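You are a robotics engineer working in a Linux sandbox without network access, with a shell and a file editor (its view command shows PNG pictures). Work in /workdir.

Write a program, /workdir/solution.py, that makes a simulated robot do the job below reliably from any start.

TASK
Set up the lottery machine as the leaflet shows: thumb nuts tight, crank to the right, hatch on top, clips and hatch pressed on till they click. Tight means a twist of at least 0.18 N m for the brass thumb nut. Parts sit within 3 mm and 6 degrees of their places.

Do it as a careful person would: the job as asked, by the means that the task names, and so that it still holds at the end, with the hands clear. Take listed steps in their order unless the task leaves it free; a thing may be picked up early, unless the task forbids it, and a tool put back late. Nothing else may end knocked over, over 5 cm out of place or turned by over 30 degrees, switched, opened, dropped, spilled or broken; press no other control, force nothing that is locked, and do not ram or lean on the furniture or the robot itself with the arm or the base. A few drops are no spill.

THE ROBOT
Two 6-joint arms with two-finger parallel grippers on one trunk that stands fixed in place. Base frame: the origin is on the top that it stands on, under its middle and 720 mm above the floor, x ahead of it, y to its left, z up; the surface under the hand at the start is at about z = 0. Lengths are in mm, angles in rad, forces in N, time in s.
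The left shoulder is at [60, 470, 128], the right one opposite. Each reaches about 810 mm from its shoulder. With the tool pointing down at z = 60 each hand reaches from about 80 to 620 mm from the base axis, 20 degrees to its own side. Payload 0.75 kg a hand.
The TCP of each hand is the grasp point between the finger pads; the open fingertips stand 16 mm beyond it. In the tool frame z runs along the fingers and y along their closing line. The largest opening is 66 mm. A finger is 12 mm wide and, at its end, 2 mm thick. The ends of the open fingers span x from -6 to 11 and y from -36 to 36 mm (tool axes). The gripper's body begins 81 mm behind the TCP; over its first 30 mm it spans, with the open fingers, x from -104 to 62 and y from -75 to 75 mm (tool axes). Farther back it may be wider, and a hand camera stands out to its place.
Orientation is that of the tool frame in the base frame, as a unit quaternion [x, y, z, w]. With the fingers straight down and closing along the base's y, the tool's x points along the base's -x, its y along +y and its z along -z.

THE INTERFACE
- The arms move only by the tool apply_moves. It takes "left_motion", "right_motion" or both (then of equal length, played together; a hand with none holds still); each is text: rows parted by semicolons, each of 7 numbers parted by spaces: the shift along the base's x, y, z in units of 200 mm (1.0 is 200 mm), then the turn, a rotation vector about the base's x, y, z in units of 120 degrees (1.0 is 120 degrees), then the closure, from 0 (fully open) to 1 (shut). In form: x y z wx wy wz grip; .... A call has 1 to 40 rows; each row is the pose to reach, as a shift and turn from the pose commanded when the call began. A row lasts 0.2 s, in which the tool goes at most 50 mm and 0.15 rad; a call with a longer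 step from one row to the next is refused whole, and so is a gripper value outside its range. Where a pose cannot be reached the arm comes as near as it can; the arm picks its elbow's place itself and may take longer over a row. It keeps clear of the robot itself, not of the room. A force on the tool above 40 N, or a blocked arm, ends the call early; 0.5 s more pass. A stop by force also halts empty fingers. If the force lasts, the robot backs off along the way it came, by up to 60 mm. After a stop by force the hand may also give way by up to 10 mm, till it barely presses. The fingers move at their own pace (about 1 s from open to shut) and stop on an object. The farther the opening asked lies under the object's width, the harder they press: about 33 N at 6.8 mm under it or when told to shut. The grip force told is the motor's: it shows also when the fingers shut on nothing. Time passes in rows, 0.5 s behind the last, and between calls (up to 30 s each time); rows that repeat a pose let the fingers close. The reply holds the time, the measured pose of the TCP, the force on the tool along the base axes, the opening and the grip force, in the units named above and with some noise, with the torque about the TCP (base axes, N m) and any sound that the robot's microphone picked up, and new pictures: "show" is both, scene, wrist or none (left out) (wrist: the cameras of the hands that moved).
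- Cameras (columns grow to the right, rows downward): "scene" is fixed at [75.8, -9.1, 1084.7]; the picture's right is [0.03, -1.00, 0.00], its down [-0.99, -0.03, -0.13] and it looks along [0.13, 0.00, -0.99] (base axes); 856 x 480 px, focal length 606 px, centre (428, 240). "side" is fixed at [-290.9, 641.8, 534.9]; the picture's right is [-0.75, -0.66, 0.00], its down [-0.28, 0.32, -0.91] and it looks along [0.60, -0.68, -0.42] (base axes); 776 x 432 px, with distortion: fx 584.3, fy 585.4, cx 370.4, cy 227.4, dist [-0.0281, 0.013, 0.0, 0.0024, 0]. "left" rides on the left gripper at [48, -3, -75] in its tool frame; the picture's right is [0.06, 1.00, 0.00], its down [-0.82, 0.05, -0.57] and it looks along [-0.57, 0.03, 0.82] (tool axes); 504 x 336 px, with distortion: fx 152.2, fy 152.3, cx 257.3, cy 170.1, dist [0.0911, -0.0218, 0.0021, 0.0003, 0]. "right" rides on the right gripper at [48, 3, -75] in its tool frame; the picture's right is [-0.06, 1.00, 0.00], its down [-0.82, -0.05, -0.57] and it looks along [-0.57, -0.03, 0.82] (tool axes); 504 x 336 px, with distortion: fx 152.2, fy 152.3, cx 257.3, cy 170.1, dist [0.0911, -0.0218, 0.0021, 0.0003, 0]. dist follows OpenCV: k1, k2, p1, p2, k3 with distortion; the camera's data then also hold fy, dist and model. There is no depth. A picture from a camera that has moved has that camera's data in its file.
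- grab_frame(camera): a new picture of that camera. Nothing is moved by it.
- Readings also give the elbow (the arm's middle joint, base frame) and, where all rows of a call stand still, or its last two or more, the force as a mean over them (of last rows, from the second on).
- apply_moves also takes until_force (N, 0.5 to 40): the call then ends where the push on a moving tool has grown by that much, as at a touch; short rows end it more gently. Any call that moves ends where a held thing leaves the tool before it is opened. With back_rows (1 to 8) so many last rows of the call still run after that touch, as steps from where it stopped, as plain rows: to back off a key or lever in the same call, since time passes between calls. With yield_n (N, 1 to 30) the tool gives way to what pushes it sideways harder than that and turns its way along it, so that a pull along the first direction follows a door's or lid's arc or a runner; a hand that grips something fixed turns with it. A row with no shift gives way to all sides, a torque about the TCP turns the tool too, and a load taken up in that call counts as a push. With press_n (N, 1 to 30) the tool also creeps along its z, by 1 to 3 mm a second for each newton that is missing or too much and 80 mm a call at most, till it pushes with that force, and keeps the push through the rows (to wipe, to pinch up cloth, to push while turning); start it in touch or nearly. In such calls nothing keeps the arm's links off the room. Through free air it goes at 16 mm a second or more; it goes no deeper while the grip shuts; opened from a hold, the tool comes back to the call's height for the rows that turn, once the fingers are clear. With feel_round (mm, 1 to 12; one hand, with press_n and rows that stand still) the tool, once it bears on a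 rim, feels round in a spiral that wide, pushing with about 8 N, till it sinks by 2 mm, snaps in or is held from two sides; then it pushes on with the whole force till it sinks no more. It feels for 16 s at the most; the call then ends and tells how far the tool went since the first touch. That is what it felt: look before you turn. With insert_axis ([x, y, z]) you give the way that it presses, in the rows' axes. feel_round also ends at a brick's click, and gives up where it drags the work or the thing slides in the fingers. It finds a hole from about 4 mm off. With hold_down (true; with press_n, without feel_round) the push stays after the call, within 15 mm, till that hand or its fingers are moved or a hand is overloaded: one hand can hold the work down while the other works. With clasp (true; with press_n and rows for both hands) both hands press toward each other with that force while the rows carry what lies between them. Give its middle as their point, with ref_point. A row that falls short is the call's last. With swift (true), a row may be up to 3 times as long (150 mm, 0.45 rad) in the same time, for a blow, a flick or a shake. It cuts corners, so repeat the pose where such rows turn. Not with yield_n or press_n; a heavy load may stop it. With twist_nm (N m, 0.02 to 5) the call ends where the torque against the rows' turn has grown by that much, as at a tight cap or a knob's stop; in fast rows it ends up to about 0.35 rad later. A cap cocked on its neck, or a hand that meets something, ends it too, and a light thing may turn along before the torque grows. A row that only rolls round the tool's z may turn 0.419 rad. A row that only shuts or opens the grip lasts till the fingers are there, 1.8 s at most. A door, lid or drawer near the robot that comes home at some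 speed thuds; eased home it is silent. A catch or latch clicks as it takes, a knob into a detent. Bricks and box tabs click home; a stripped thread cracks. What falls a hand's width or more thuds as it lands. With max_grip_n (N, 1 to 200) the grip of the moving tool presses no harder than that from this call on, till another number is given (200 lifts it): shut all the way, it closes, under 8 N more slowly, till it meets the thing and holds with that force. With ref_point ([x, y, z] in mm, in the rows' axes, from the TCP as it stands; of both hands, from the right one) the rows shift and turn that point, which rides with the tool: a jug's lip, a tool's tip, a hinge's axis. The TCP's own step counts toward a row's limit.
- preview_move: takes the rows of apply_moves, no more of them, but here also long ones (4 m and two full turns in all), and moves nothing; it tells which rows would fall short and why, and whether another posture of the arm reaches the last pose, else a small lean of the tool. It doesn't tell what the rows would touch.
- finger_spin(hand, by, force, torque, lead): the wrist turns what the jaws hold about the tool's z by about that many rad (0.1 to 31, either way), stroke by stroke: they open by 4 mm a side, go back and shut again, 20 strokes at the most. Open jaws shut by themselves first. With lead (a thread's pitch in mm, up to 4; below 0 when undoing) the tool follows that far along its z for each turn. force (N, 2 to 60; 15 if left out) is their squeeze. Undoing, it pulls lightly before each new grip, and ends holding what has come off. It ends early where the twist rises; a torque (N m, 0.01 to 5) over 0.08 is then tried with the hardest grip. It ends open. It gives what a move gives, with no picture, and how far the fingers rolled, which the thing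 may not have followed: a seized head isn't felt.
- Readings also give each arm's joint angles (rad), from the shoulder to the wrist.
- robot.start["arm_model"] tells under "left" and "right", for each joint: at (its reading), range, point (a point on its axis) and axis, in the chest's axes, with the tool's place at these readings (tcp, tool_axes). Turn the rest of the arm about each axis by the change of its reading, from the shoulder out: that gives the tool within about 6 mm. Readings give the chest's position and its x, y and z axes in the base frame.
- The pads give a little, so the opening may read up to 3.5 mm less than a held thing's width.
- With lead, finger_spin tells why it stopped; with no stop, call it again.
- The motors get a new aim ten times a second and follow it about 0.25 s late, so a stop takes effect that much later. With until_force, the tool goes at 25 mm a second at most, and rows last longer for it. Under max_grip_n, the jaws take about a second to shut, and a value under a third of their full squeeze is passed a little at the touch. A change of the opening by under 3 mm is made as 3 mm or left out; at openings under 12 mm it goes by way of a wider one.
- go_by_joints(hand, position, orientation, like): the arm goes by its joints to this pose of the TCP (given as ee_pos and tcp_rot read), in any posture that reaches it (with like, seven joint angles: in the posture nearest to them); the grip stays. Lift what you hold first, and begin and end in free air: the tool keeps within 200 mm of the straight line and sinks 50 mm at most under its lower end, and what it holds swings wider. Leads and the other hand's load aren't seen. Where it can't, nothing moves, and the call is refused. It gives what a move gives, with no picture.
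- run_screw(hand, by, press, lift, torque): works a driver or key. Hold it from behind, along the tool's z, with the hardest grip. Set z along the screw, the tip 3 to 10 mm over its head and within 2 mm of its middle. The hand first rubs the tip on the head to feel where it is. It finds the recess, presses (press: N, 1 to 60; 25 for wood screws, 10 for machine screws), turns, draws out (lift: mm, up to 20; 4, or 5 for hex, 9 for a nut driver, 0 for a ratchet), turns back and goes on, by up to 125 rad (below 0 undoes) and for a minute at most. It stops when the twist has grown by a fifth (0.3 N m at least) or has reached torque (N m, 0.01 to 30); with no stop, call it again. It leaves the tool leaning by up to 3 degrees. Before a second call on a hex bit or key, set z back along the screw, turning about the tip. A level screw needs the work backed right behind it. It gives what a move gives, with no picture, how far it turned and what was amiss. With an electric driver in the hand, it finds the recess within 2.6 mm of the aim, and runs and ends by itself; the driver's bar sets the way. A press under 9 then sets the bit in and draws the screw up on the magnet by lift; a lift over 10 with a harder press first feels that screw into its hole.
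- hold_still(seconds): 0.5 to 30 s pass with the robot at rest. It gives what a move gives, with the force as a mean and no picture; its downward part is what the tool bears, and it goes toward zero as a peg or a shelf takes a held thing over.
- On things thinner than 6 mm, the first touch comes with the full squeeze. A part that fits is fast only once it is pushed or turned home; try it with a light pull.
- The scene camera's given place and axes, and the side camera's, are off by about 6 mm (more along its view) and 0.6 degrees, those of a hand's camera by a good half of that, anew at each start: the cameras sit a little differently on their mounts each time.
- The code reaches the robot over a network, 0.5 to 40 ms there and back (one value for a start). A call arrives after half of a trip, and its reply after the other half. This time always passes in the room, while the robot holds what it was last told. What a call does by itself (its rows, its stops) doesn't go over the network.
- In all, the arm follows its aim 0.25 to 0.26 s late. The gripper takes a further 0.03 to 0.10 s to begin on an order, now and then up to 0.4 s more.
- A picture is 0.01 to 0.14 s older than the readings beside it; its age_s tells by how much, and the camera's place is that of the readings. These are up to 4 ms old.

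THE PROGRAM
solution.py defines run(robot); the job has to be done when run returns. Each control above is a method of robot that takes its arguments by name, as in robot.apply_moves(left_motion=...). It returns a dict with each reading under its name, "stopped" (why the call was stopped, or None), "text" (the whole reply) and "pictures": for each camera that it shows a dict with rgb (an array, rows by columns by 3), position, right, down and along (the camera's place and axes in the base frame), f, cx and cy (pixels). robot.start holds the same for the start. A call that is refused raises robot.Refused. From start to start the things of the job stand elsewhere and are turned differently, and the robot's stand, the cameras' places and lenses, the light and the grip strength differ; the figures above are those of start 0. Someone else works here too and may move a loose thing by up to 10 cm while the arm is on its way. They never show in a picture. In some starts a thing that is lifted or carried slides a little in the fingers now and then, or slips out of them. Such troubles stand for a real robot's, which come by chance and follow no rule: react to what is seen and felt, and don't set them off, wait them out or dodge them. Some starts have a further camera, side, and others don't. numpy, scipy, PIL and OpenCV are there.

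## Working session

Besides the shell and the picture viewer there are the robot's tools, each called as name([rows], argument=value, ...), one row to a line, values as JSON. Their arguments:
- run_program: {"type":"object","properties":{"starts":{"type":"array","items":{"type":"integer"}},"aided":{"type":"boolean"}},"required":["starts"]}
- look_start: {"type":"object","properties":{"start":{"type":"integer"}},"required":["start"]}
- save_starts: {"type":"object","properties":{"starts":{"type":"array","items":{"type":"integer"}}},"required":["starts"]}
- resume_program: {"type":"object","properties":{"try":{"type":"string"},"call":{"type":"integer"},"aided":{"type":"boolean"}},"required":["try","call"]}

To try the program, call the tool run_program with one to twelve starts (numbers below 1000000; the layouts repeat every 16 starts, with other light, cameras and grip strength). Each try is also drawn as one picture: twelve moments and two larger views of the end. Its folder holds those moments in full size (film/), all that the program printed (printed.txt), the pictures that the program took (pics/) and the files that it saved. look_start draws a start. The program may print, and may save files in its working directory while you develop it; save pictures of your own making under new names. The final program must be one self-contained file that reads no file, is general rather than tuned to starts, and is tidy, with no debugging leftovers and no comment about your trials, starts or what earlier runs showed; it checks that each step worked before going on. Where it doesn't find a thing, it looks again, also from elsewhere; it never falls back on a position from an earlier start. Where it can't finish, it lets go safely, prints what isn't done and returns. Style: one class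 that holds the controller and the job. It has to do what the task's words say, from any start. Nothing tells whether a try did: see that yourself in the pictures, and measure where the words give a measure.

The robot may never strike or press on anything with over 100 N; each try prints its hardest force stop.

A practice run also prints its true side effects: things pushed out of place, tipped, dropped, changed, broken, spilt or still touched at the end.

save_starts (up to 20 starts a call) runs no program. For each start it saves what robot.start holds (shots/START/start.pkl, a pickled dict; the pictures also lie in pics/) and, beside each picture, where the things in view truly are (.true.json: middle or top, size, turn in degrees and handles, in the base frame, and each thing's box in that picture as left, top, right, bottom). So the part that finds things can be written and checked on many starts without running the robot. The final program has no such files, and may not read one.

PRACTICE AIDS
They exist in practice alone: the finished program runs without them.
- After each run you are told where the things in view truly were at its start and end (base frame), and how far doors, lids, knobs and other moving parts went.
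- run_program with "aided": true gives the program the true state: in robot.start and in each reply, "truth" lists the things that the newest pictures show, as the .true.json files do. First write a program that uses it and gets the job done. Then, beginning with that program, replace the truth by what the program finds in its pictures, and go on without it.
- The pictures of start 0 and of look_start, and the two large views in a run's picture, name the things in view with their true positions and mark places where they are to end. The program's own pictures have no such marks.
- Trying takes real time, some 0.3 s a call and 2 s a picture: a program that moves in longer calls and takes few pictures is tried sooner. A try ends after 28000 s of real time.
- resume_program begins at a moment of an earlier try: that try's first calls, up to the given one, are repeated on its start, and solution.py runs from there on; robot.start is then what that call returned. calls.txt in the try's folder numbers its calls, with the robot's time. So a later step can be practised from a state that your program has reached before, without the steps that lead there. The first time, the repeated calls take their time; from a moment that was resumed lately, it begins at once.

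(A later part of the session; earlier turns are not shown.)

```bash
cd /workdir; cat src/d_arm.py src/e_kit.py src/f_motion.py
```

```text
# ---------------------------------------------------------------- an arm's chain
UPPER, FORE, HAND = 305.85, 300., 199.75
LINKS = (('z', 0), ('y', UPPER), ('y', 0), ('z', FORE), ('y', 0), ('z', HAND))
LOWEST, HIGHEST = np.array([[-2.6, -1.4, .35, -2.2, .4, -2.93], [2.6, 1.3, 2.8, 2.2, 2.12, 2.93]])
STIFFNESS = np.array([90, 240, 215, 40, 42, 10.])           # N m for a radian between command and joint
SLACK = np.array([4.5, 4.7, 3.2, 1.2, .6, 3.8]) * 1e-3      # how far friction holds an unloaded joint off its command
LEVER = np.array([500, 500, 400, 200, 200, 110.])           # about how far a radian of each joint moves the hand
CAMERAS = dict(left=pose((48, -2.86, -74.6), [[.06, -.8166, -.5742], [.9982, .0485, .035], [-.0006, -.5753, .818]]),
               right=pose((48, 2.86, -74.6), [[-.0587, -.8165, -.5744], [.9983, -.0478, -.0341], [.0004, -.5754, .8179]]))


def chain(shoulder, q):
    """The frames of the six joints and, last, of the tool."""
    T, frames = pose(shoulder), []
    for (axis, length), angle in zip(LINKS, np.degrees(q)):
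        frames.append(T @ turn(axis, angle))
        T = frames[-1] @ shift(z=length)
    return frames + [T]


def solve(shoulder, T):
    """The joint angles for a pose of the tool, or None where it is too far off."""
    x, y, z = T[:3, 3] - HAND * T[:3, 2] - shoulder
    bend = (x * x + y * y + z * z - UPPER ** 2 - FORE ** 2) / (2 * UPPER * FORE)
    if abs(bend) > 1:
        return None
    waist, elbow = np.arctan2(y, x), np.arccos(bend)
    lean = np.arctan2(np.hypot(x, y), z) - np.arctan2(FORE * np.sin(elbow), UPPER + FORE * bend)
    M = (turn('y', -np.degrees(lean + elbow)) @ turn('z', -np.degrees(waist)) @ T)[:3, :3]
    return np.array([waist, lean, elbow, np.arctan2(M[1, 2], M[0, 2]), np.arccos(np.clip(M[2, 2], -1, 1)),
                     np.arctan2(M[2, 1], -M[2, 0])])


def jacobian(shoulder, q, point):
    """Shift of a point of the hand (rows 0 to 2) and its turn (3 to 5) for a radian of each joint."""
    frames = chain(shoulder, q)
    axes = np.array([T[:3, 'xyz'.index(axis)] for T, (axis, _) in zip(frames, LINKS)])
    return np.c_[np.cross(axes, point - np.array([T[:3, 3] for T in frames[:6]])), axes].T


def sag(q):
    """How far the arm's weight turns each joint from its command."""
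    frames, moment, torques = chain(np.zeros(3), q), np.zeros(3), np.zeros(6)
    for j, weight in ((4, (0, 0, .41)), (3, (0, 0, 0)), (2, (0, 0, 1.72)), (1, (.85, 0, 4.7))):
        moment += np.cross(frames[j][:3, :3] @ weight, (0, 0, -1))
        torques[j] = moment @ frames[j][:3, 'xyz'.index(LINKS[j][0])]
    return torques / STIFFNESS


def between(A, B, t):
    """The pose a share t of the straight way from A to B."""
    return pose(A[:3, 3] + t * (B - A)[:3, 3], (screw(np.r_[0, 0, 0, t * rotvec(B @ inv(A))]) @ A)[:3, :3])


# ---------------------------------------------------------------- what is known of each kind of part
def kind(shape, turns, grips=(), lift=0, key=(0, 0, 0), stop=0.):
    """turns: how many turns about z look alike. grips: point, direction of the closing line and width.

    lift: how far the part has to rise to come free of its seat. key: the point that meets the seat first.
    stop: how far above its place it comes to rest until it is pressed or turned."""
    alike = [turn('z', 360 * k / turns) for k in range(turns)]
    return SimpleNamespace(shape=shape, alike=alike, rests=resting_poses(shape, alike)[:None if grips else 1],
                           grips=grips, lift=lift, key=np.array(key, float), stop=stop)


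KINDS = dict(
    plinth=kind(plinth_shape(), 1),
    upright=kind(upright_shape(), 1, [((-28, 0, 112), yaw, 35.4) for yaw in (0, 180)], 20, (18, 0, 0)),
    nut=kind(nut_shape(), 24, [((0, 0, 12), 0, 26)], 12, stop=7.5),
    dish=kind(dish_shape(), 2, [((0, 0, 16), 0, 52)], 7),
    drum=kind(drum_shape(), 1, [((0, 0, 120), yaw, 52) for yaw in (90, 270)], 18, (0, 0, 70)),
    clip=kind(clip_shape(), 2, [((0, 0, 14), 0, 45)], 6),
    hatch=kind(hatch_shape(), 24, [((0, 0, 22), 0, 17.6)], 7),
    sign=kind(sign_shape(), 1, [((0, 0, 125), yaw, 8) for yaw in (0, 180)], 24),
    bell=kind(bell_shape(), 24, [((0, 0, 68), 0, 14.2)], 7),
    holder=kind(box_shape(12, 9, 22), 2),
    leaflet=kind(leaflet_shape(), 2))

# The leaflet's steps: each part's place in the plinth's frame (x to the right, y to the back).
STEPS = (('upright', flat(-68, 40, TOP, 180)), ('upright', flat(68, 40, TOP, 0)),
         ('nut', shift(-86, 40, TOP + 8)), ('nut', flat(86, 40, TOP + 8, 180)),
         ('dish', shift(0, -58, TOP)), ('drum', shift(0, 40, TOP + 42)),
         ('clip', flat(-40, 40, TOP + 119, 180)), ('clip', shift(40, 40, TOP + 119)),
         ('hatch', shift(0, 40, TOP + 175)), ('sign', shift(-90, -54, TOP)), ('bell', shift(86, -54, TOP)))

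# The axle is not quite round: the drum stays upright only if it leans on the slots' back. The clips have to miss its hubs.
BIAS = dict(drum=shift(0, 1.8, 70) @ turn('x', -1) @ shift(z=-70), clip=shift(.6))

# How far a pose is expected to be off: of a thing that stands, and of one in the hand (about the pads).
STANDING, IN_HAND = spread(3, 3, 1, .3, .3, 1), spread(2.5, .7, 2.5, .7, 3, .7)

BOARD = 8.                                                  # the thickness of the parts' boards
BACK = 45.                                                  # from how far back the hand comes up to a grip
SWING = 23.                                                 # how far the hand can roll either way beside an upright
FIXTURES = [(column_shape((52, 0, 700)), HERE)] + [
    (column_shape((112, 0, 25), (68, 25, 170)), shift(60, y)) for y in (-470, 470)]


def grip_pose(point, yaw, tilt):
    """The tool's pose in the part's frame."""
    return shift(*point) @ turn('z', yaw) @ turn('y', tilt) @ DOWN @ shift(*-PAD)


def as_text(rows):
    return ';'.join(' '.join(f'{x:.6f}' for x in row) for row in rows)


def need(condition, trouble):
    if not condition:
        raise RuntimeError(trouble)
    return condition


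class Job:
    """Controls both arms and sets up the machine."""

    def __init__(self, robot):
        self.robot, self.reply = robot, robot.start
        self.rng = np.random.default_rng(1)
        self.things, self.plinth = [], None
        self.arms = [self.new_arm('left', 470), self.new_arm('right', -470)]

    # ------------------------------------------------------------ moving
    def new_arm(self, name, y):
        """The true joints are the read ones plus zero, and turn about base; shoulder is the base as read."""
        U, _, V = np.linalg.svd(CAMERAS[name][:3, :3])
        arm = SimpleNamespace(name=name, side=np.sign(y), shoulder=np.array([60., y, 128]), zero=np.zeros(6),
                              mount=pose(CAMERAS[name][:3, 3], U @ V), width=OPEN, slack=SLACK.copy(),
                              doubt=np.diag(np.r_[np.zeros(6), .4 * SLACK] ** 2), held=None, hold=None, span=0.)
        v = new_view(self.robot.start['pictures'][name])
        arm.base, arm.lens = arm.shoulder.copy(), SimpleNamespace(size=v.size, f=v.f, c=v.c, dist=v.dist)
        self.guess_command(arm)
        return arm

    def partner(self, arm):
        return self.arms[arm is self.arms[0]]

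    def read(self, arm, what):
        return np.array(self.reply[f'{arm.name}_{what}'], float)

    def read_pose(self, arm):
        return pose(self.read(arm, 'ee_pos'), Rotation.from_quat(self.read(arm, 'tcp_rot')).as_matrix())

    def joints(self, arm):
        T = self.read_pose(arm)
        while (q := solve(arm.shoulder, T)) is None:
            T[:3, 3] -= unit(T[:3, 3] - HAND * T[:3, 2] - arm.shoulder)
        return q + arm.zero

    def tool(self, arm, q=None):
        return chain(arm.base, self.joints(arm) if q is None else q)[-1]

    def reach(self, arm, T, spare=0.):
        """The true joint angles for this pose of the tool, or None."""
        q = solve(arm.base, T)
        if q is not None and (q - arm.zero > LOWEST + spare).all() and (q - arm.zero < HIGHEST - spare).all():
            return q

    def send(self, arm, commands, **options):
        """Plays commanded joint angles as rows, cut to the allowed size. Tells whether all of them were played."""
        poses = [arm.command]
        for q in commands:
            A, B = poses[-1], chain(arm.shoulder, q - arm.zero)[-1]
            n = int(max(norm((B - A)[:3, 3]) / 48, norm(rotvec(B @ inv(A))) / .145)) + 1
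            poses += [between(A, B, (k + 1) / n) for k in range(n)]
        poses = poses[1:] or poses
        while poses:
            rows = []
            while len(rows) < min(40, len(poses)) and norm(rotvec(poses[len(rows)] @ inv(arm.command))) < 2.8:
                rows.append((poses[len(rows)], arm.width))
            if not self.play(arm, rows, **options):
                return False
            poses = poses[len(rows):]
        return True

    def row(self, arm, T, width=OPEN):
        return np.r_[(T - arm.command)[:3, 3] / 200, rotvec(T @ inv(arm.command)) / np.radians(120), 1 - width / OPEN]

    def play(self, arm, rows, **options):
        """One call, whose rows are pairs of a commanded pose and an opening."""
        text = as_text([self.row(arm, *row) for row in rows])
        self.reply = self.robot.apply_moves(**{f'{arm.name}_motion': text}, **options)
        arm.command, arm.width = rows[-1]
        if self.reply['stopped'] or 'out of reach' in self.reply['text']:
            self.guess_command(arm)
            return False
        return True

    def glide(self, arm, path, free=True, **options):
        """Moves through true joint angles, a row each, leading each joint by what its friction takes."""
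        start = self.joints(arm)
        ways = np.clip(np.diff([start] + list(path), axis=0) * LEVER / .25, -1, 1)
        far = norm((path[-1] - start) * LEVER)
        self.doubt_command(arm, .2 + .003 * far, .03 + .0005 * far)
        sags = [sag(q) for q in path]
        commands = [q - low + (arm.slack + .28 * np.abs(low)) * way for q, low, way in zip(path, sags, ways)]
        done = self.send(arm, commands + commands[-1:] + [path[-1] - sags[-1]], **options)
        if done and free:
            self.learn(arm, path[-1], ways[-1])
        return done

    def learn(self, arm, q, way):
        """A Kalman step: what a move in free air fell short by tells the true command and the joints' friction."""
        T = self.tool(arm, q)
        J = jacobian(arm.base, q, T[:3, 3])
        to_joints = np.linalg.inv(np.r_[J[:3], T[:3, :3].T @ J[3:]])
        moved = np.abs(way) > .9
        H = np.c_[-to_joints, np.diag(way)][moved]
        noise = (.5 * to_joints[:, :3] @ to_joints[:, :3].T + 4e-6 * np.eye(6))[moved][:, moved]
        gain = arm.doubt @ H.T @ np.linalg.inv(H @ arm.doubt @ H.T + noise)
        x = gain @ np.clip(q - self.joints(arm), -.04, .04)[moved]
        arm.doubt -= gain @ H @ arm.doubt
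        arm.command = pose(x[:3]) @ arm.command @ screw(np.r_[0, 0, 0, x[3:6]])
        arm.slack = np.clip(arm.slack + x[6:], 0, 2.5 * SLACK)

    def doubt_command(self, arm, mm, degrees):
        arm.doubt[:6, :6] += np.diag(spread(*[mm] * 3, *[degrees] * 3) ** 2)

    def guess_command(self, arm):
        q = self.joints(arm)
        arm.command = chain(arm.shoulder, q - sag(q) - arm.zero)[-1]
        self.doubt_command(arm, 5, 1)

    def straight(self, arm, goal, pace=12., **options):
        """Moves the tool straight to a pose, at pace mm a row."""
        start = self.tool(arm)
        n = int(max(norm((goal - start)[:3, 3]), 200 * norm(rotvec(goal @ inv(start)))) / pace) + 1
        path = [solve(arm.base, between(start, goal, (k + 1) / n)) for k in range(n)]
        return all(q is not None for q in path) and self.glide(arm, path, **options)

    def miss(self, arm, goal, points):
        """How far points that ride with the tool are from where the goal would put them."""
        return norm(put(self.tool(arm), points) - put(goal, points)).max()

    def settle(self, arm, goal, points=(PAD,), within=.6, tries=4):
        for _ in range(tries):
            if self.miss(arm, goal, points) < within:
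                return True
            self.straight(arm, goal)
        return self.miss(arm, goal, points) < within

    def set_fingers(self, arm, width, **options):
        arm.width = float(np.clip(width, 0, OPEN))
        self.send(arm, [], **options)
        return self.read(arm, 'grip_width')

    # ------------------------------------------------------------ keeping clear
    def obstacles(self, *but):
        return [(t.shape, t.T) for t in self.things
                if t.T is not None and not any(t is other for other in but + tuple(arm.held for arm in self.arms))]

    def links(self, arm, q, width):
        frames = chain(arm.base, q)
        return [(hand_shape(round(float(width))), frames[6]), (LIMB, frames[3])]

    def surroundings(self, arm, *but):
        other = self.partner(arm)
        return self.obstacles(*but) + FIXTURES + self.links(other, self.joints(other), OPEN)

    def room(self, movers, others, limit):
        """The least room that the movers have to the table and the others, or the limit where that is less."""
        for shape, T in movers:
            limit = min(limit, (shape.corners @ T[2, :3]).min() + T[2, 3])
            for other in others:
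                limit = gap_between(shape, T, *other, limit)
        return limit

    def movers(self, arm, q):
        links = self.links(arm, q, arm.width if arm.held is None else self.read(arm, 'grip_width'))
        return links + ([(arm.held.shape, links[0][1] @ arm.hold)] if arm.held else [])

    def way_out(self, arm, q, others, margin):
        """The shortest straight way from a tight spot into free air, in steps of 10 mm; only q where there is none."""
        T, room = self.tool(arm, q), self.room(self.movers(arm, q), others, margin)
        axes = (self.plinth.T if self.plinth else HERE)[:3, :3]
        directions = [(0, 0, 1), -T[:3, 2]] + [unit(axes @ (*d, up)) for up in (2, 1, .2) for d in ngon(1, 8)]
        ways = [(np.array(d), [q], room) for d in directions]
        while room < margin and ways and len(ways[0][1]) < 15:
            d, way, before = ways.pop(0)
            step = self.reach(arm, pose(10 * len(way) * d) @ T, .02)
            now = -np.inf if step is None else self.room(self.movers(arm, step), others, margin)
            if now >= margin:
                return way + [step]
            if now > min(before, 12) - 1:
                ways.append((d, way + [step], max(before, now)))
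        return [q]

    def route(self, arm, start, goal, others, margin):
        """Corners of a free way in joint space, found by growing a tree from each end."""
        ends = [(q, min(margin, self.room(self.movers(arm, q), others, margin) - 1.5)) for q in (start, goal)]

        def free(q):
            need = min([margin] + [room + .12 * max(0, norm((q - end) * LEVER) - 6) for end, room in ends])
            return self.room(self.movers(arm, q), others, need) >= need

        def clear(a, b):
            steps = np.linspace(a, b, int(norm((b - a) * LEVER) / 18) + 3)[1:]
            return all(free(steps[k]) for k in np.argsort([f'{k:08b}'[::-1] for k in range(len(steps))]))

        trees = [[[start]], [[goal]]]
        way = [start, goal] if clear(start, goal) else None
        for k in range(600):
            if way:
                break
            mine, theirs = trees[k % 2], trees[1 - k % 2]
            branch = mine[self.rng.integers(len(mine))]
            q = branch[-1] + self.rng.normal(size=6) * self.rng.uniform(10, 70) / LEVER
            q[1] -= self.rng.uniform(0, .3)
            q = np.clip(q, LOWEST + .05 + arm.zero, HIGHEST - .05 + arm.zero)
            if clear(branch[-1], q):
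                mine.append(branch + [q])
                for other in sorted(theirs, key=lambda b: self.tool(arm, b[-1])[2, 3])[-2:] + theirs[:1]:
                    if not way and clear(q, other[-1]):
                        way = (mine[-1] + other[::-1])[::1 - 2 * (k % 2)]
        k = 0
        while way and k < len(way) - 2:
            if clear(way[k], way[k + 2]):
                del way[k + 1]
            else:
                k += 1
        return way

    def travel(self, arm, goal, margin=22., pace=36.):
        """Goes to true joint angles round whatever is in the way, easing off at each corner."""
        others = self.surroundings(arm)
        for margin in (margin, margin / 2):
            path, approach = (self.way_out(arm, q, others, margin * .7) for q in (self.joints(arm), goal))
            way = self.route(arm, path[-1], approach[-1], others, margin)
            if way:
                break
        else:
            return False
        for a, b in zip(way, way[1:]):
            length = max(norm((b - a) * LEVER), 300 * norm(b[3:] - a[3:]))
            n = int(length / pace) + 3
            speed = np.minimum(np.minimum(np.arange(1, n + 1), np.arange(n, 0, -1)) / 2.5, 1)
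            path += list(a + np.outer(np.cumsum(speed) / speed.sum(), b - a))
        return self.glide(arm, path[1:] + approach[-2::-1])

    def park(self, arm):
        goal = self.reach(arm, shift(330, arm.side * 470, 300) @ DOWN)
        return norm((goal - self.joints(arm)) * LEVER) < 40 or self.travel(arm, goal)
```

```bash
cd /workdir; cat src/g_sight.py src/h_plan.py
```

```text
    # ------------------------------------------------------------ looking with the hands
    def look(self, arm):
        """A picture of the hand's camera, placed by the arm's calibration."""
        self.send(arm, [], show='wrist')
        v = new_view(self.reply['pictures'][arm.name])
        v.q, v.width = self.joints(arm), float(self.read(arm, 'grip_width'))
        self.place_camera(arm, v)
        return v

    def place_camera(self, arm, v):
        v.tool = self.tool(arm, v.q)
        v.T = v.tool @ arm.mount
        v.robot = [(hand_shape(round(v.width), False), v.tool)]
        v.load = [(arm.held.shape, v.tool @ arm.hold)] if arm.held else []

    def overview(self):
        v = new_view(self.robot.grab_frame(camera='scene')['pictures']['scene'])
        v.robot = FIXTURES[1:] + [link for arm in self.arms for link in self.movers(arm, self.joints(arm))]
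        return v

    def in_front(self, v, thing, T):
        """What may hide the thing in this view, were it at T."""
        eye, end = v.T[:3, 3], put(T, thing.shape.middle)
        line = np.linspace(eye, end, 50)
        return [(s, B) for s, B in v.robot + v.load + self.obstacles(thing)
                if norm(line - put(B, s.middle)).min() < s.radius + thing.shape.radius]

    def find_mount(self, arm, views):
        """Where the camera sits on the hand, from the fingers' outlines in some of its pictures."""
        v = new_view(self.reply['pictures'][arm.name])
        v.tone, v.T = np.mean([view.tone for view in views], 0), arm.mount
        fits = [fit(v, finger_outline(OPEN), HERE, [], v.T, spread(3, 3, 5, .25, .25, .25), self.rng) for _ in range(3)]
        best = max(fits, key=lambda f: f.score)
        if best.score > .4:
            arm.mount = inv(best.T) @ arm.mount
        return best.score > .4

    def viewpoints(self, arm, count):
        """Well spread postures from which the hand's camera sees the plinth."""
        others, found = self.surroundings(arm), []
        middle = put(self.plinth.T, (0, 0, TOP))
        azimuth = np.degrees(np.arctan2(*(middle - arm.base)[1::-1]))
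        for _ in range(3000):
            lean, tilt, spin, ahead, far = self.rng.uniform((-80, 0, -130, 10, 110), (80, 45, 130, 70, 170))
            T = pose(middle) @ turn('z', azimuth + lean) @ turn('y', -tilt) @ turn('z', spin - lean) @ DOWN
            q = self.reach(arm, T @ shift(-ahead, 0, -far), .15)
            if q is not None and self.room(self.links(arm, q, OPEN), others, 45) >= 45:
                found.append(q)
            if len(found) == 60:
                break
        found, chosen = np.array(found), [int(np.argmin([abs(q[3]) + abs(q[5]) for q in found]))]
        while len(chosen) < count:
            gaps = norm((found[:, None] - found[chosen]) * (3, 2, 1.5, 2, 1.5, .8))
            chosen.append(int(gaps.min(1).argmax()))
        return sorted(found[chosen], key=lambda q: q[5] * arm.side)

    def fit_plinth(self, arm, v, sigma, tries):
        """Keeps with the view the best fit of the plinth in it, as the plinth's pose in the camera's frame."""
        self.place_camera(arm, v)
        others = self.in_front(v, self.plinth, self.plinth.T)
        for rng in [self.rng] * tries or [None]:
            f = fit(v, self.plinth.shape, self.plinth.T, others, v.T, sigma, rng)
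            f = fit(v, self.plinth.shape, f.T, others, f.T, spread(9, 9, 9, 3, 3, 3), reaches=(1.5, 1.5))
            if f.score > v.score:
                v.score, v.plinth = f.score, inv(v.T) @ f.T
                v.weights = np.linalg.cholesky(np.linalg.inv(np.linalg.inv(f.H + np.eye(6) * 1e-3) * .25 +
                                                             np.diag(spread(.2, .2, .2, .06, .06, .06) ** 2))).T

    def solve_arm(self, arm, views, mount):
        """Fits the joints' zeros, the base and the mount to the views. Gives each view's misfit."""
        sigma = np.r_[np.radians([3, 1, 1, 3, 2, 2]), 20, 20, 2, spread(.4, .4, .4, .25, .25, .25)]
        read = [v.q - arm.zero for v in views]

        def misfits(x):
            zero, base, change = np.split(x * sigma, [6, 9])
            return np.array([v.weights @ unscrew(inv(chain(arm.shoulder + base, q + zero)[-1] @ mount @ screw(change)
                                                     @ v.plinth) @ self.plinth.T) for v, q in zip(views, read)])

        def cost(x):
            r = misfits(x)
            return np.r_[(r / (1 + (r ** 2).sum(1, keepdims=True) / 30) ** .4).ravel(), x]

        x = least_squares(lambda x: np.r_[misfits(x).ravel() / 5, x], np.zeros(15), loss='soft_l1', max_nfev=20).x
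        x = least_squares(cost, x, max_nfev=30).x
        arm.zero, base, change = np.split(x * sigma, [6, 9])
        arm.base, arm.mount = arm.shoulder + base, mount @ screw(change)
        for v, q in zip(views, read):
            v.q = q + arm.zero
        return norm(misfits(x))

    def calibrate(self, arm):
        """Learns how the arm truly stands to its readings, from views of the plinth."""
        views, mount = [], None
        for count in (7, 4, 4):
            for q in self.viewpoints(arm, count):
                if self.travel(arm, q, 40):
                    views.append(self.look(arm))
                    views[-1].score = -1
            if mount is None and self.find_mount(arm, views):
                mount = arm.mount
            if mount is None:
                continue
            for sigma, tries in ((spread(9, 9, 7, 3, 3, 3), 2), (spread(3, 3, 3, 1, 1, 1), 1), (spread(2, 2, 2, .5, .5, .5), 0)):
                for v in views:
                    self.fit_plinth(arm, v, sigma, tries)
                    v.distances = None
                misfits = self.solve_arm(arm, views, mount)
            if sum(m < 6 and v.score > .25 for m, v in zip(misfits, views)) >= 6:
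                return True
        return False

    def best_fit(self, v, thing, T, others, pivot, sigma, good):
        """A plain fit, or where that is not good, the best of some searches."""
        best = fit(v, thing.shape, T, others, pivot, sigma)
        for widen in (1, 1.5, 2.5):
            if best.score < good:
                f = fit(v, thing.shape, T, others, pivot, sigma * np.where(sigma > spread(2, 2, 2, .9, .9, .9), widen, 1), self.rng)
                best = f if f.score > best.score + .02 else best
        return best

    def see_machine(self, v):
        """Corrects the pose of the plinth, and with it of all that is set on it."""
        level = flat(*self.plinth.T[:2, 3], 0, yaw_of(self.plinth.T))
        f = self.best_fit(v, self.plinth, level, self.in_front(v, self.plinth, level), level, STANDING, .45)
        if f.count > 30 and f.score > .3:
            change = f.T @ inv(self.plinth.T)
            for thing in self.things:
                if thing.placed or thing is self.plinth:
                    thing.T = change @ thing.T
        return f

    def see_held(self, arm, v):
        """Corrects where the held part sits in the hand."""
        pad = v.tool @ shift(*PAD)
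        f = self.best_fit(v, arm.held, v.tool @ arm.hold, v.robot, pad, IN_HAND, .5)
        if f.score > .25:
            arm.hold = inv(v.tool) @ f.T
            v.load = [(arm.held.shape, f.T)]
        return f

    def see_standing(self, v, thing, sigma=spread(4, 4, 1, .4, .4, 5)):
        f = self.best_fit(v, thing, thing.T, self.in_front(v, thing, thing.T), thing.T, sigma, .55)
        if f.score > .3:
            thing.T = f.T
        return f

    # ------------------------------------------------------------ finding the things
    def on_plinth(self, point):
        return self.plinth.T is not None and (np.abs(put(inv(self.plinth.T), point)[:2]) < (120, 95)).all()

    def refine(self, v, maps, thing, T, loose):
        """Fits a thing that lies about at T, level on the table, a board or the plinth, or else leaning."""
        shape, eye, middle = thing.shape, v.T[:3, 3], put(T, thing.shape.centroid)
        up = max((put(A, rest[2, :3]) for rest in KINDS[thing.kind].rests for A in KINDS[thing.kind].alike), key=T[2, :3].dot)
        level = pose(middle) @ screw(np.r_[0, 0, 0, rotation_onto(T[:3, :3] @ up, (0, 0, 1))]) @ pose(-middle) @ T
        part, others, fits = bool(KINDS[thing.kind].grips), self.in_front(v, thing, T), []
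        for floor in (0,) if not part else (TOP, TOP + 8) if self.on_plinth(middle) else (BOARD, 0):
            along = pose((eye - middle) * (floor - lowest(shape, level)) / (eye - middle)[2])
            fits.append(fit(v, shape, along @ level, others, along @ pose(middle), spread(loose, loose, .7, .3, .3, 6), self.rng))
        best = max(fits, key=lambda f: f.score)
        for start in (best.T, T) if part and best.score < .7 else ():
            f = fit(v, shape, start, others, pose(put(start, shape.centroid)), spread(3, 3, 3, 9, 9, 4), self.rng)
            best = f if f.score > max(best.score, max(f.score for f in fits) + .07) else best
        best.cover = match(v, maps, shape, best.T)[0]
        best.quality = min(best.score, .8) * min(best.cover + .1, .8) * (best.count > 12)
        return best

    def find(self, v, thing, near=(250, 0), within=700):
        """Searches a view for a thing; gives its best fit, or None."""
        maps, kind = unexplained(v, self.obstacles(thing)), KINDS[thing.kind]
        model = SimpleNamespace(shape=thing.shape, alike=kind.alike)
        pixels, best = blobs(v, maps, thing.shape, near, within, 5), None
        for rests in (kind.rests[:1], kind.rests[1:]):
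            tried = []
            for score, T in guesses(v, maps, model, rests, pixels):
                if score > .3 and len(tried) < 6 and not any(self.alike(thing, T, other, 8, 20) for other in tried):
                    tried.append(T)
                    f = self.refine(v, maps, thing, T, 2 + thing.shape.radius / 25)
                    best = f if not best or f.quality > best.quality else best
            if best and best.quality > FOUND and not thing.tumbled:
                break
        return best

    def alike(self, thing, A, B, mm, degrees):
        """Whether the thing looks about the same at these two poses."""
        turns = KINDS[thing.kind].alike
        angle = tilt_of(inv(A) @ B) if len(turns) > 2 else np.degrees(min(norm(rotvec(inv(A) @ B @ t)) for t in turns))
        return angle < degrees and norm(put(A - B, thing.shape.centroid)) < mm

    # ------------------------------------------------------------ choosing a grip
    def strain(self, arm, q):
        """Grows as a posture nears the ends of the joints or the stretched arm."""
        _, _, elbow, roll, pitch, spin = q - arm.zero
        return float((np.maximum(0, [.9 - elbow, abs(roll) - 1.3, .8 - pitch, pitch - 1.9, abs(spin) - 2.6]) ** 2).sum() * 8)

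    def stance(self, arm, part, T, grip, width, rise, turns=None):
        """The best way for the arm to have the part in this grip at T (or a pose that looks alike), or None.

        The hand has to come and go along its fingers, and to rise with the part."""
        options = []
        for alike in turns or KINDS[part.kind].alike:
            tool = T @ alike @ grip
            if tool[2, 2] < -.25:
                stops = [tool, tool @ shift(z=-20), tool @ shift(z=-BACK), shift(z=rise / 2) @ tool, shift(z=rise) @ tool]
                joints = [self.reach(arm, stop, .03) for stop in stops]
                if all(q is not None for q in joints):
                    cost = max(self.strain(arm, q) for q in joints) + .02 * abs(joints[0][5])
                    options.append((cost, alike, tool, joints))
        best, others = None, self.obstacles(part) + FIXTURES
        for cost, alike, tool, joints in sorted(options, key=lambda o: o[0]):
            if best and cost > best.cost:
                break
            room = 9.
            for q in joints:
                if room > 1.5:
                    room = self.room(self.links(arm, q, min(OPEN, width + 12)), others, room)
            aloof = self.room([(hand_shape(OPEN, False), shift(z=50) @ tool)], FIXTURES, 35) if room > 1.5 else 0
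            cost += ((9 - room) / 4) ** 2 + ((35 - aloof) / 8) ** 2
            if room > 1.5 and (not best or cost < best.cost):
                best = SimpleNamespace(arm=arm, grip=grip, width=width, turn=alike, tool=tool, cost=cost)
        return best

    def allowed(self, stance):
        """Near its own base the robot is asked whether it would go there."""
        arm = stance.arm
        if norm((stance.tool[:3, 3] - arm.base)[:2]) > 300:
            return True
        inward = pose(4 * unit((arm.base - stance.tool[:3, 3]) * (1, 1, 0)))
        stops = [self.reach(arm, inward @ stance.tool @ shift(z=-back)) for back in (BACK, 0)]
        if any(q is None for q in stops):
            return False
        poses = [chain(arm.shoulder, q - sag(q) - arm.zero)[-1] for q in stops]
        rows = [self.row(arm, T) for T in [shift(z=120) @ poses[0]] + poses]
        return 'body' not in self.robot.preview_move(**{f'{arm.name}_motion': as_text(rows)})['text']

    def grips(self, part):
        """All the grips for a part that keep the rest of the hand off it."""
        if not hasattr(KINDS[part.kind], 'poses'):
            KINDS[part.kind].poses = [
                (grip, width) for point, yaw, width in KINDS[part.kind].grips for tilt in range(-130, 131, 10)
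                if gap_between(hand_shape(min(OPEN, width + 12)), grip := grip_pose(point, yaw, tilt),
                               part.shape, HERE, 5) > 4]
        return KINDS[part.kind].poses

    def blur(self, stance, part, place, host):
        """How uncertain (mm) a picture from just above the place leaves the held part's foot against its host."""
        arm, rise = stance.arm, shift(z=KINDS[part.kind].lift + 3)
        v = SimpleNamespace(**vars(arm.lens), T=rise @ stance.tool @ arm.mount)
        hand, load = (hand_shape(round(stance.width), False), rise @ stance.tool), rise @ stance.tool @ inv(stance.grip)
        key, total = put(place, KINDS[part.kind].key), 0.
        pad = rise @ stance.tool @ shift(*PAD)
        for shape, T, others, pivot, sigma in ((part.shape, load, [hand], pad, IN_HAND),
                                               (host.shape, host.T, [hand, (part.shape, load)], host.T, STANDING)):
            lines = visible_edges(v, shape, T, others)
            J = slopes(v, lines, pivot) * np.sqrt(lines.weight)[:, None]
            doubt = np.linalg.inv(J.T @ J + np.diag(sigma ** -2.))
            across = inv(pivot)[:3, :2].T
            A = np.c_[across, np.cross(put(inv(pivot), key), across)]
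            total += np.trace(A @ doubt @ A.T)
        return np.sqrt(total)

    def placing(self, arm, part, place, grip, width):
        """A nut has to go on with the fingers straight down and the hand's flat side to the upright."""
        if part.kind != 'nut':
            return self.stance(arm, part, place, grip, width, KINDS[part.kind].lift + 12)
        if tilt_of(grip) > 172 and all(self.reach(arm, self.nut_stance(place, a), .03) is not None for a in (-SWING, SWING)):
            return self.stance(arm, part, place, grip, width, 24, [turn('z', -yaw_of(grip @ DOWN))])

    def placings(self, part, place, host):
        """The stances in which either arm can set the part in its place, with their costs."""
        found = []
        for arm in self.arms:
            for grip, width in self.grips(part):
                stance = self.placing(arm, part, place, grip, width)
                if stance:
                    lean, blur = 180 - tilt_of(stance.tool), self.blur(stance, part, place, host)
                    stance.cost += (lean / 35) ** 2 + (blur / .6) ** 2
                    found.append(stance)
        return sorted(found, key=lambda s: s.cost)

    def picking(self, part, stance, T=None):
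        return self.stance(stance.arm, part, part.T if T is None else T, stance.grip, stance.width, 30)

    def direct(self, part, placings, T=None):
        """The cheapest of the placings whose grip can also be taken where the part is, or None."""
        pairs = [(s.cost + pick.cost, s, pick) for s in placings if (pick := self.picking(part, s, T))]
        for _, stance, pick in sorted(pairs, key=lambda p: p[0]):
            if self.allowed(pick) and self.allowed(stance):
                return stance
```

```bash
cd /workdir; cat src/i_steps.py src/z_dev.py dev/x3.py dev/d1.py dev/data.py dev/old/r_nut.py dev/fake.py dev/p1.py
```

```text
    # ------------------------------------------------------------ picking up and setting down
    def go(self, arm, T):
        q = self.reach(arm, T)
        need(q is not None and self.travel(arm, q), f'the {arm.name} hand did not get through')

    def move(self, arm, T, pace=8., **options):
        need(self.straight(arm, T, pace, **options), f'the {arm.name} hand was stopped')

    def close_on(self, arm, width):
        self.set_fingers(arm, 0)
        arm.span = self.set_fingers(arm, 0) if self.read(arm, 'finger_force') < 15 else self.read(arm, 'grip_width')
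        self.doubt_command(arm, 1.5, .3)
        return abs(arm.span + 1 - width) < 4.5

    def take(self, part, stance):
        """Looks at the part from above the grip, picks it up and sees how it sits in the hand."""
        arm = stance.arm
        self.park(self.partner(arm))
        for _ in range(4):
            pick = need(self.picking(part, stance), f'the {part.kind} cannot be gripped as planned')
            arm.width = min(OPEN, stance.width + 24)
            self.go(arm, pick.tool @ shift(z=-BACK))
            need(self.spot(self.look(arm), part), f'the {part.kind} is not where it was')
            seen = self.picking(part, stance)
            if seen and self.miss(arm, seen.tool @ shift(z=-BACK), [PAD, (0, 40, 0)]) < 10:
                break
        pick = need(seen, f'the {part.kind} cannot be gripped as planned')
        arm.width = min(OPEN, stance.width + 14)
        self.move(arm, pick.tool @ shift(z=-BACK + 12))
        self.move(arm, pick.tool)
        self.settle(arm, pick.tool, within=1.3, tries=2)
        if not self.close_on(arm, stance.width):
            self.withdraw(arm, stance.width)
            need(False, f'the fingers did not close on the {part.kind}')
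        arm.held, arm.hold, part.placed = part, inv(self.tool(arm)) @ part.T @ pick.turn, False
        self.move(arm, shift(z=30) @ pick.tool)
        self.check_hold(arm, self.look(arm))

    def check_hold(self, arm, v):
        need(self.holds(arm) and self.see_held(arm, v).score > .25, f'the {arm.held.kind} does not sit in the hand')

    def holds(self, arm):
        return arm.held is not None and abs(self.read(arm, 'grip_width') - arm.span) < 4

    def withdraw(self, arm, width):
        if arm.held:
            arm.held.T, arm.held = self.tool(arm) @ arm.hold, None
        self.set_fingers(arm, width + 13)
        self.doubt_command(arm, 1.5, .3)
        self.straight(arm, self.tool(arm) @ shift(z=-BACK), 8)

    def place(self, kind, rel):
        """Where a part belongs; the hatch goes with the drum."""
        return self.drum().T @ shift(z=133) if kind == 'hatch' else self.plinth.T @ rel

    def drum(self):
        return next(t for t in self.things if t.kind == 'drum')

    def see_drum(self, v, loose=1.5):
        drum = self.drum()
        axle = drum.T @ shift(z=70)
        f = self.best_fit(v, drum, drum.T, self.in_front(v, drum, drum.T), axle, spread(loose, loose, .7, 8, .3, .4), .6)
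        if f.score > .3:
            drum.T = f.T
        return f

    def see_seat(self, v, kind):
        f = self.see_drum(v) if kind == 'hatch' else self.see_machine(v)
        need(f.score > .3 and f.count > 30, 'the machine is not where it was')

    def height(self, arm, place):
        """How far the held part is above its place."""
        key = KINDS[arm.held.kind].key
        return put(inv(place) @ self.tool(arm) @ arm.hold, key)[2] - key[2]

    def set_in(self, arm, rel):
        """Carries the held part over its place, lines it up by sight and lowers it; where it jams, tries anew.

        Gives the tool's pose for a given height of the part."""
        part = arm.held
        lift, key, stop = KINDS[part.kind].lift, KINDS[part.kind].key, KINDS[part.kind].stop
        stance = need(self.placing(arm, part, self.place(part.kind, rel), inv(arm.hold), arm.span), 'the grip does not suit')
        self.go(arm, shift(z=lift + 12) @ stance.tool)
        bias = BIAS.get(part.kind, HERE)

        def aim(up):
            return self.place(part.kind, rel) @ bias @ shift(*aside, up) @ stance.turn @ inv(arm.hold)

        for attempt in range(7):
            aside = ngon(.9, 5)[attempt * 2 % 5] * (attempt > 1)
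            for _ in range(4):
                v = self.look(arm)
                self.check_hold(arm, v)
                self.see_seat(v, part.kind)
                off = self.miss(arm, aim(lift + 3), [put(arm.hold, key)])
                self.settle(arm, aim(lift + 3), [put(arm.hold, key)], .7)
                if off < 1.6:
                    break
            for up in [*np.arange(lift - 6, stop - 1, -7), stop - 3]:
                self.move(arm, aim(up), 3, free=False)
                if self.height(arm, self.place(part.kind, rel)) > max(up + 3.4, stop + 2.2):
                    break
            else:
                return aim
            self.move(arm, aim(lift + 5), 4, free=False)
        need(False, f'the {part.kind} does not go in')

    def press_home(self, arm, goal, point, axis):
        """Pushes along the axis, harder step by step, until there is a click."""
        q = solve(arm.base, goal)
        lead = axis @ jacobian(arm.base, q, point)[:3] / 1000 / STIFFNESS
        for force in (7, 12, 16, 20, 23, 26, 29):
            done = self.send(arm, [q - sag(q) + lead * force] * 2)
            clicked = 'snap' in self.reply['text']
            if clicked or not done:
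                break
        self.send(arm, [q - sag(q) + lead] * 2)
        return clicked

    # ------------------------------------------------------------ the nuts
    def nut_stance(self, place, angle, up=0.):
        return place @ turn('z', angle) @ shift(1.5, 0, 22 + up) @ DOWN


# ================================================================ development only
import pickle, time, os, sys
from PIL import Image, ImageDraw
np.set_printoptions(precision=2, suppress=True, linewidth=200)
_log = None
def print(*a):
    global _log
    _log = _log or open('log.txt', 'w')
    _log.write(' '.join('%.2f' % x if isinstance(x, float) else str(x) for x in a) + '\n'); _log.flush()
TRUE_KIND = {'lottery plinth': 'plinth', 'drum upright': 'upright', 'red lottery drum': 'drum', 'green ball dish': 'dish', 'prize sign': 'sign', 'brass thumb nut': 'nut', 'black axle clip': 'clip', 'gold drum hatch': 'hatch', 'brass hand bell': 'bell', 'large lottery parts board': 'large_board', 'small lottery parts board': 'small_board', 'lottery machine leaflet': 'leaflet'}
def true_things(things):
    if isinstance(things, dict): things = things['things']
    out = []
    for t in things:
        k = TRUE_KIND.get(t['name'])
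        if k not in KINDS: continue
        T = flat(*t['centre'][:2], max(0, t['centre'][2] - t['size'][2] / 2) if t['tilt'] else t['foot_top_z'][0], t['yaw'])
        if k == 'small_board': T[2, 3] = 0
        if k == 'drum': T = T @ shift(-21)
        out.append(SimpleNamespace(kind=k, shape=KINDS[k].shape, T=T, placed=False, tumbled=False, tilt=t['tilt']))
    return out
def six(T): return np.r_[T[:3, 3], np.degrees(rotvec(T))]
def overlay(v, shapes, others=(), scale=2, box=None, label=''):
    im = Image.fromarray(v.rgb); box = box or (0, 0, im.width, im.height)
    im = im.crop(box).resize((int((box[2] - box[0]) * scale), int((box[3] - box[1]) * scale)), Image.BICUBIC)
    d = ImageDraw.Draw(im)
    for k, (s, T) in enumerate(shapes):
        for (u, w) in (visible_edges(v, s, T, [o for o in list(others) + list(shapes) if o[1] is not T]).uv + .5 - box[:2]) * scale:
            d.rectangle([u - .5, w - .5, u + .5, w + .5], fill=[(0, 255, 255), (255, 0, 255), (0, 255, 0)][k % 3])
    im = im.rotate(180) if v.size[0] == 504 else im
    ImageDraw.Draw(im).text((3, 3), label, fill=(255, 255, 0))
    return im
class Counter:
    def __init__(s, robot, n=0): s.robot, s.n, s.start, s.Refused = robot, n, robot.start, robot.Refused
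    def __getattr__(s, name):
        f = getattr(s.robot, name)
        def call(**kw):
            r = f(**kw); s.n += 1
            if r.get('stopped'): print('   call', s.n, 'stopped:', r['stopped'])
            extra = [f'{k}: {r[k]}' for k in r if not k.startswith(('left_', 'right_', 'chest')) and 'allow a turn' not in k and 'stops so far' not in k and k != r.get('stopped') and k not in ('stopped', 'text', 'time_s', 'pictures', 'truth')]
            if extra and name != 'grab_frame': print('   call', s.n, extra)
            return r
        return call
class Base(Job):
    def __init__(s, robot):
        c = Counter(robot)
        if not {'left', 'right'} <= set(c.start.get('pictures', {})):
            c.start = dict(c.start, pictures=pickle.load(open('/workdir/shots/0/start.pkl', 'rb'))['pictures'])
        super().__init__(c); s.reply = robot.start; s.pics = 0
    def seed(s):
        s.things = true_things(s.robot.start['truth']); s.plinth = [t for t in s.things if t.kind == 'plinth'][0]
    def save(s, tag):
        things = [SimpleNamespace(**{k: v for k, v in vars(t).items() if k != 'shape'}) for t in s.things]
        arms = [SimpleNamespace(**{**vars(a), 'held': [i for i, t in enumerate(s.things) if t is a.held]}) for a in s.arms]
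        pickle.dump(dict(things=things, arms=arms, n=s.robot.n, reply={k: v for k, v in s.reply.items() if k not in ('pictures', 'arm_model')}, extra={k: v for k, v in vars(s).items() if k.startswith('keep')}), open(f'state_{s.robot.n}.pkl', 'wb'))
        print(f'== state {tag} at call {s.robot.n}, t={s.reply["time_s"]}, cpu={time.process_time():.0f}')
    def load(s, path):
        d = pickle.load(open(path, 'rb')); s.things, s.arms, s.robot.n = d['things'], d['arms'], d['n']; vars(s).update(d['extra'])
        for t in s.things: t.shape = KINDS[t.kind].shape
        for a in s.arms: a.held = s.things[a.held[0]] if a.held else None
        s.plinth = [t for t in s.things if t.kind == 'plinth'][0]
    def look(s, arm):
        v = super().look(arm); v.n = s.robot.n
        return v
    def draw(s, v, shapes, tag='', **kw):
        overlay(v, shapes, v.robot, label=f'{v.n} {tag}', **kw).save(f'o_{v.n:04d}_{tag}.png')
def note(s, v, name, f):
    print('   see', name, 'score %.2f n %.0f' % (f.score, f.count), 'change', f.change * [1, 1, 1, 57, 57, 57])
class Dev(Base):
    rel = None
    def see_machine(s, v): f = super().see_machine(v); note(s, v, 'machine', f); s.draw(v, v.load + [(s.plinth.shape, s.plinth.T)], 'machine'); return f
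    def see_drum(s, v, *a): f = super().see_drum(v, *a); note(s, v, 'drum', f); print('      drum at', six(inv(s.plinth.T @ STEPS[5][1] @ shift(z=70)) @ f.T @ shift(z=70))); s.draw(v, v.load + [(s.drum().shape, f.T)], 'drum'); return f
    def see_held(s, arm, v): f = super().see_held(arm, v); note(s, v, 'held', f); return f
    def see_standing(s, v, t, **kw): f = super().see_standing(v, t, **kw); note(s, v, t.kind, f); s.draw(v, [(t.shape, f.T)], t.kind); return f
    def spot(s, v, t): return s.see_standing(v, t, **(dict(sigma=spread(4, 4, 2, 12, 12, 1)) if t.kind == 'bell' else {})).score > .3
    def play(s, arm, rows, **kw):
        r = super().play(arm, rows, **kw)
        if s.rel is not None and arm.held and 'show' not in kw and abs(s.height(arm, s.place(arm.held.kind, s.rel))) < 40: s.state(arm, s.where(arm, s.rel))
        return r
    def state(s, arm, tag, goal=None):
        print(' ', s.robot.n, tag, '' if goal is None else (s.tool(arm) - goal)[:3, 3].round(1), 'F', s.read(arm, 'contact_force'), 'w', s.read(arm, 'grip_width'), s.read(arm, 'finger_force'))
    def where(s, arm, rel, v=None):
        T = inv(s.place(arm.held.kind, rel)) @ s.tool(arm) @ arm.hold; key = KINDS[arm.held.kind].key
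        return 'key %s tilt %s' % ((put(T, key) - key).round(1), T[:2, 2].__mul__(57.3).round(1))
    def remerge(s):
        s.plinth.shape = merge([(KINDS['plinth'].shape, HERE)] + [(KINDS['upright'].shape, r) for r in getattr(s, 'keep_merged', [])])
    def truth(s, *names):
        print('      truth', [(t['name'], t['centre'], t['yaw'], t['tilt']) for t in s.reply.get('truth', []) if any(n in t['name'] for n in names)])
    def step(s, kind, rel):
        place = s.place(kind, rel); s.rel = None
        part = ([a.held for a in s.arms if a.held] or [min([t for t in s.things if t.kind == kind and not t.placed], key=lambda t: norm((t.T - place)[:3, 3]))])[0]
        if not any(a.held for a in s.arms):
            p = s.direct(part, s.placings(part, place, s.drum() if kind == 'hatch' else s.plinth))
            print('=====', kind, p.arm.name, 'lean', 180 - tilt_of(p.tool), 'cam', p.tool[2, 0]); s.take(part, p); s.save('taken')
        arm = [a for a in s.arms if a.held][0]; s.rel = rel
        aim = s.set_in(arm, rel); s.save('in')
        if kind in ('clip', 'hatch'):
            place = s.place(kind, rel)
            print('clicked', s.press_home(arm, aim(0), put(place, (0, 0, 7)), -place[:3, 2]))
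        s.withdraw(arm, arm.span); part.placed = True
        v = s.look(arm); s.see_seat(v, kind); s.truth('drum', kind)
        if kind == 'drum': s.see_drum(v)
        else: s.see_standing(v, part, sigma=spread(2, 2, 3, 3, 3, 3))
        print('  RESULT', part.kind, six(inv(s.place(kind, rel)) @ part.T)); s.save('done')
from data import *
from fake import Fake
print({k:[round(tilt_of(r)) for r in K.rests] for k,K in KINDS.items()})
ORDER=['plinth','leaflet','drum','dish','bell','hatch','nut','nut','upright','upright','sign','clip','clip']
s=Base(Fake(0))
for a in s.arms: s.park(a)
for name,tag,v,truth in scene_sets():
    if len(sys.argv)>1 and name not in sys.argv[1:]: continue
    d=pickle.load(open(glob.glob(f'/workdir/runs/02[45]_start{name}/parked.pkl')[0],'rb')); aligned=v.T; v.T=new_view(d['scene']).T
    s.things=[SimpleNamespace(kind=k,shape=KINDS[k].shape,T=None,placed=False,tumbled=False) for k in ORDER]; s.plinth=s.things[0]; out=[]; t0=time.time()
    for t in s.things:
        f=s.find(v,t)
        if f is None: out.append(t.kind+' NONE'); continue
        if f.quality>FOUND: t.T=f.T
        W=inv(s.plinth.T)@f.T; P=[x for x in truth if x.kind=='plinth'][0].T
        x=min([x for x in truth if x.kind==t.kind],key=lambda x:norm((inv(P)@x.T-W)[:3,3])); D=inv(inv(P)@x.T)@W
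        ok=s.alike(t,inv(P)@x.T,W,12,8)
        out.append('%s %.2f/%.2f'%(t.kind[:3],f.score,f.cover)+('' if ok and f.quality>FOUND else ' !!%s'%six(D).round()))
    print(name,'%.0fs'%(time.time()-t0),' '.join(out))
    overlay(v,[(t.shape,t.T) for t in s.things if t.T is not None],scale=1.5).save(f'/workdir/tmp/d{name}.png')
import sys,glob,json; sys.path[:0]=['/workdir','/workdir/dev']
from solution import *
from builtins import print
def scene_sets():
    for f in sorted(glob.glob('/workdir/runs/02[45]_start*/parked.pkl')):
        d=pickle.load(open(f,'rb')); a=pickle.load(open(f.replace('parked','aligned'),'rb')); v=new_view(d['scene']); v.T=a['T']; v.robot=FIXTURES[1:]
        things=[SimpleNamespace(kind=k,shape=KINDS[k].shape,T=T,placed=False) for k,T in a['things'] if k in KINDS and k!='leaflet']+[t for t in true_things(d['start']) if t.kind=='leaflet']
        yield f.split('start')[1][:2],'scene',v,things
def wrist_sets(pat='026'):
    rng=np.random.default_rng(0)
    for f in sorted(glob.glob(f'/workdir/runs/{pat}_start*/views.pkl')):
        start=true_things(pickle.load(open(f.replace('views','parked'),'rb'))['start'])
        for k,d in enumerate(pickle.load(open(f,'rb'))):
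            v=new_view(d['picture']); v.T=d['T']; v.tool=d['tool']; v.robot=[(hand_shape(round(d['width']),False),v.tool)]
            things=true_things(d['truth'])
            things+=[t for t in start if not any(o.kind==t.kind and norm((o.T-t.T)[:3,3])<110 for o in things)]
            yield f.split('start')[1][:2]+'_%02d'%k,d['tag'],v,things
def run(robot):
    s = Dev(robot); s.load('/workdir/runs/017_start0/state_224.pkl'); s.remerge()
    arm = s.arms[0]; kind, rel = STEPS[2]
    seat = s.plinth.T @ rel
    def tool(up, a): return seat @ shift(z=up) @ turn('z', a) @ shift(1.5) @ grip_pose((0, 0, 14), 0, 0)
    def rep(tag, goal):
        T = inv(seat) @ s.tool(arm); lag = np.degrees(rotvec(inv(goal) @ s.tool(arm)))
        print(s.robot.n, tag, 'pad', (put(T, PAD) - (0, 0, 14)).round(2), 'lag', lag.round(2), 'F', s.read(arm, 'contact_force'), 'M', s.read(arm, 'moment'), 'w', s.read(arm, 'grip_width'), s.read(arm, 'finger_force'), 't', s.reply['time_s'], 'real', time.time() - t0)
        return lag[2]
    def truth():
        r = s.robot.grab_frame(camera='left')
        print('   truth', [(t['centre'], t['yaw'], t['tilt'], t['foot_top_z']) for t in r['truth'] if 'nut' in t['name'] and t['centre'][0] > 300])
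        return [t['yaw'] for t in r['truth'] if 'nut' in t['name'] and t['centre'][0] > 300][0]
    def roll(steps, **kw):
        z = arm.command[:3, 2]
        text = ';'.join(' '.join('%.6f' % x for x in [0, 0, 0, *(z * a / 120), 1 - w / OPEN]) for a, w in steps)
        s.reply = s.robot.apply_moves(**{arm.name + '_motion': text}, **kw)
        arm.command = arm.command @ turn('z', steps[-1][0]); arm.width = steps[-1][1]
    t0 = time.time()
    O, S = 33, 22; last = truth()
    for k in range(9):
        hold = 1
        one = [(0, O), (-22, O), (-44, O)] + [(-44, O)] * hold + [(-44, S), (-22, S), (0, S)] + [(0, S)] * hold
        roll(one * 4); lag = rep('4 strokes hold %d' % hold, tool(0, -22)); yaw = truth(); went = (last - yaw) % 360; last = yaw; print('went', went)
        if went < 90 or went > 300: break
    s.set_fingers(arm, 33); s.straight(arm, tool(-3, 20), 28); s.settle(arm, tool(-3, 20)); s.set_fingers(arm, 0); rep('shut', tool(-3, 20)); truth()
    s.save('seated')
    for a in list(range(1, 11)) + list(range(12, 41, 4)):
        roll([(1 if a < 11 else 2 if a == 12 else 4, 0)] * 2); rep('a %d' % a, tool(-3, 20 - a))
        if a in (3, 6, 10, 20, 40): truth()
"""kinematic stand-in for the robot: checks that code runs, no physics, blank pictures"""
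import pickle, json, numpy as np, sys
sys.path.insert(0,'/workdir')
from scipy.spatial.transform import Rotation
class Fake:
    class Refused(Exception): pass
    def __init__(s, st):
        s.start=pickle.load(open(f'/workdir/shots/{st}/start.pkl','rb'))
        s.start['truth']=json.load(open(f'/workdir/shots/{st}/pics/000_scene.true.json'))['things']
        s.r=dict(s.start); s.r.pop('arm_model'); s.r['text']=''; s.rows=0; s.calls=0
    def apply_moves(s, **kw):
        s.calls+=1
        for h in ('left','right'):
            if h+'_motion' in kw:
                R=np.array([[float(x) for x in r.split()] for r in kw[h+'_motion'].split(';')]); assert len(R)<=40; s.rows+=len(R)
                P=np.vstack([np.zeros(3),R[:,:3]*200]); Q=Rotation.from_rotvec(np.vstack([np.zeros(3),R[:,3:6]*np.radians(120)]))
                assert np.linalg.norm(np.diff(P,axis=0),axis=1).max()<=50 and (Q[1:]*Q[:-1].inv()).magnitude().max()<=.15
                s.r[h+'_ee_pos']=np.array(s.r[h+'_ee_pos'])+P[-1]; s.r[h+'_tcp_rot']=(Q[-1]*Rotation.from_quat(s.r[h+'_tcp_rot'])).as_quat()
                s.r[h+'_grip_width']=66*(1-R[-1,6])
        return dict(s.r)
    def grab_frame(s, **kw): return dict(s.r)
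    def preview_move(s, **kw): return dict(text='')
import sys; sys.path[:0]=['/workdir','/workdir/dev']
from fake import Fake
from solution import *
from builtins import print
for st in map(int,sys.argv[1:]):
    r=Fake(st); s=Base(r); s.seed(); drum=None; print('layout',st)
    for arm in s.arms: s.park(arm)
    for kind,rel in STEPS:
        t0=time.time(); place=s.place(kind,rel)
        part=min([t for t in s.things if t.kind==kind and not t.placed],key=lambda t:norm((t.T-place)[:3,3]))
        P=s.placings(part,place,drum if kind=='hatch' else s.plinth); out=[]
        for p in P:
            k=s.picking(part,p)
            if k: out.append((p.cost+k.cost,p,k))
        out.sort(key=lambda o:o[0])
        print('%-8s %2d %2d %.1fs '%(kind,len(P),len(out),time.time()-t0),' | '.join('%s c%.1f+%.1f lean%3.0f cam%+.1f'%(p.arm.name[0],p.cost,k.cost,180-tilt_of(p.tool),p.tool[2,0]) for c,p,k in out[:3]))
        part.T,part.placed=place,True
        if kind=='drum': drum=part
        if kind=='upright': s.things=[t for t in s.things if t is not part]; s.plinth.shape=merge([(s.plinth.shape,HERE),(part.shape,rel)])
```

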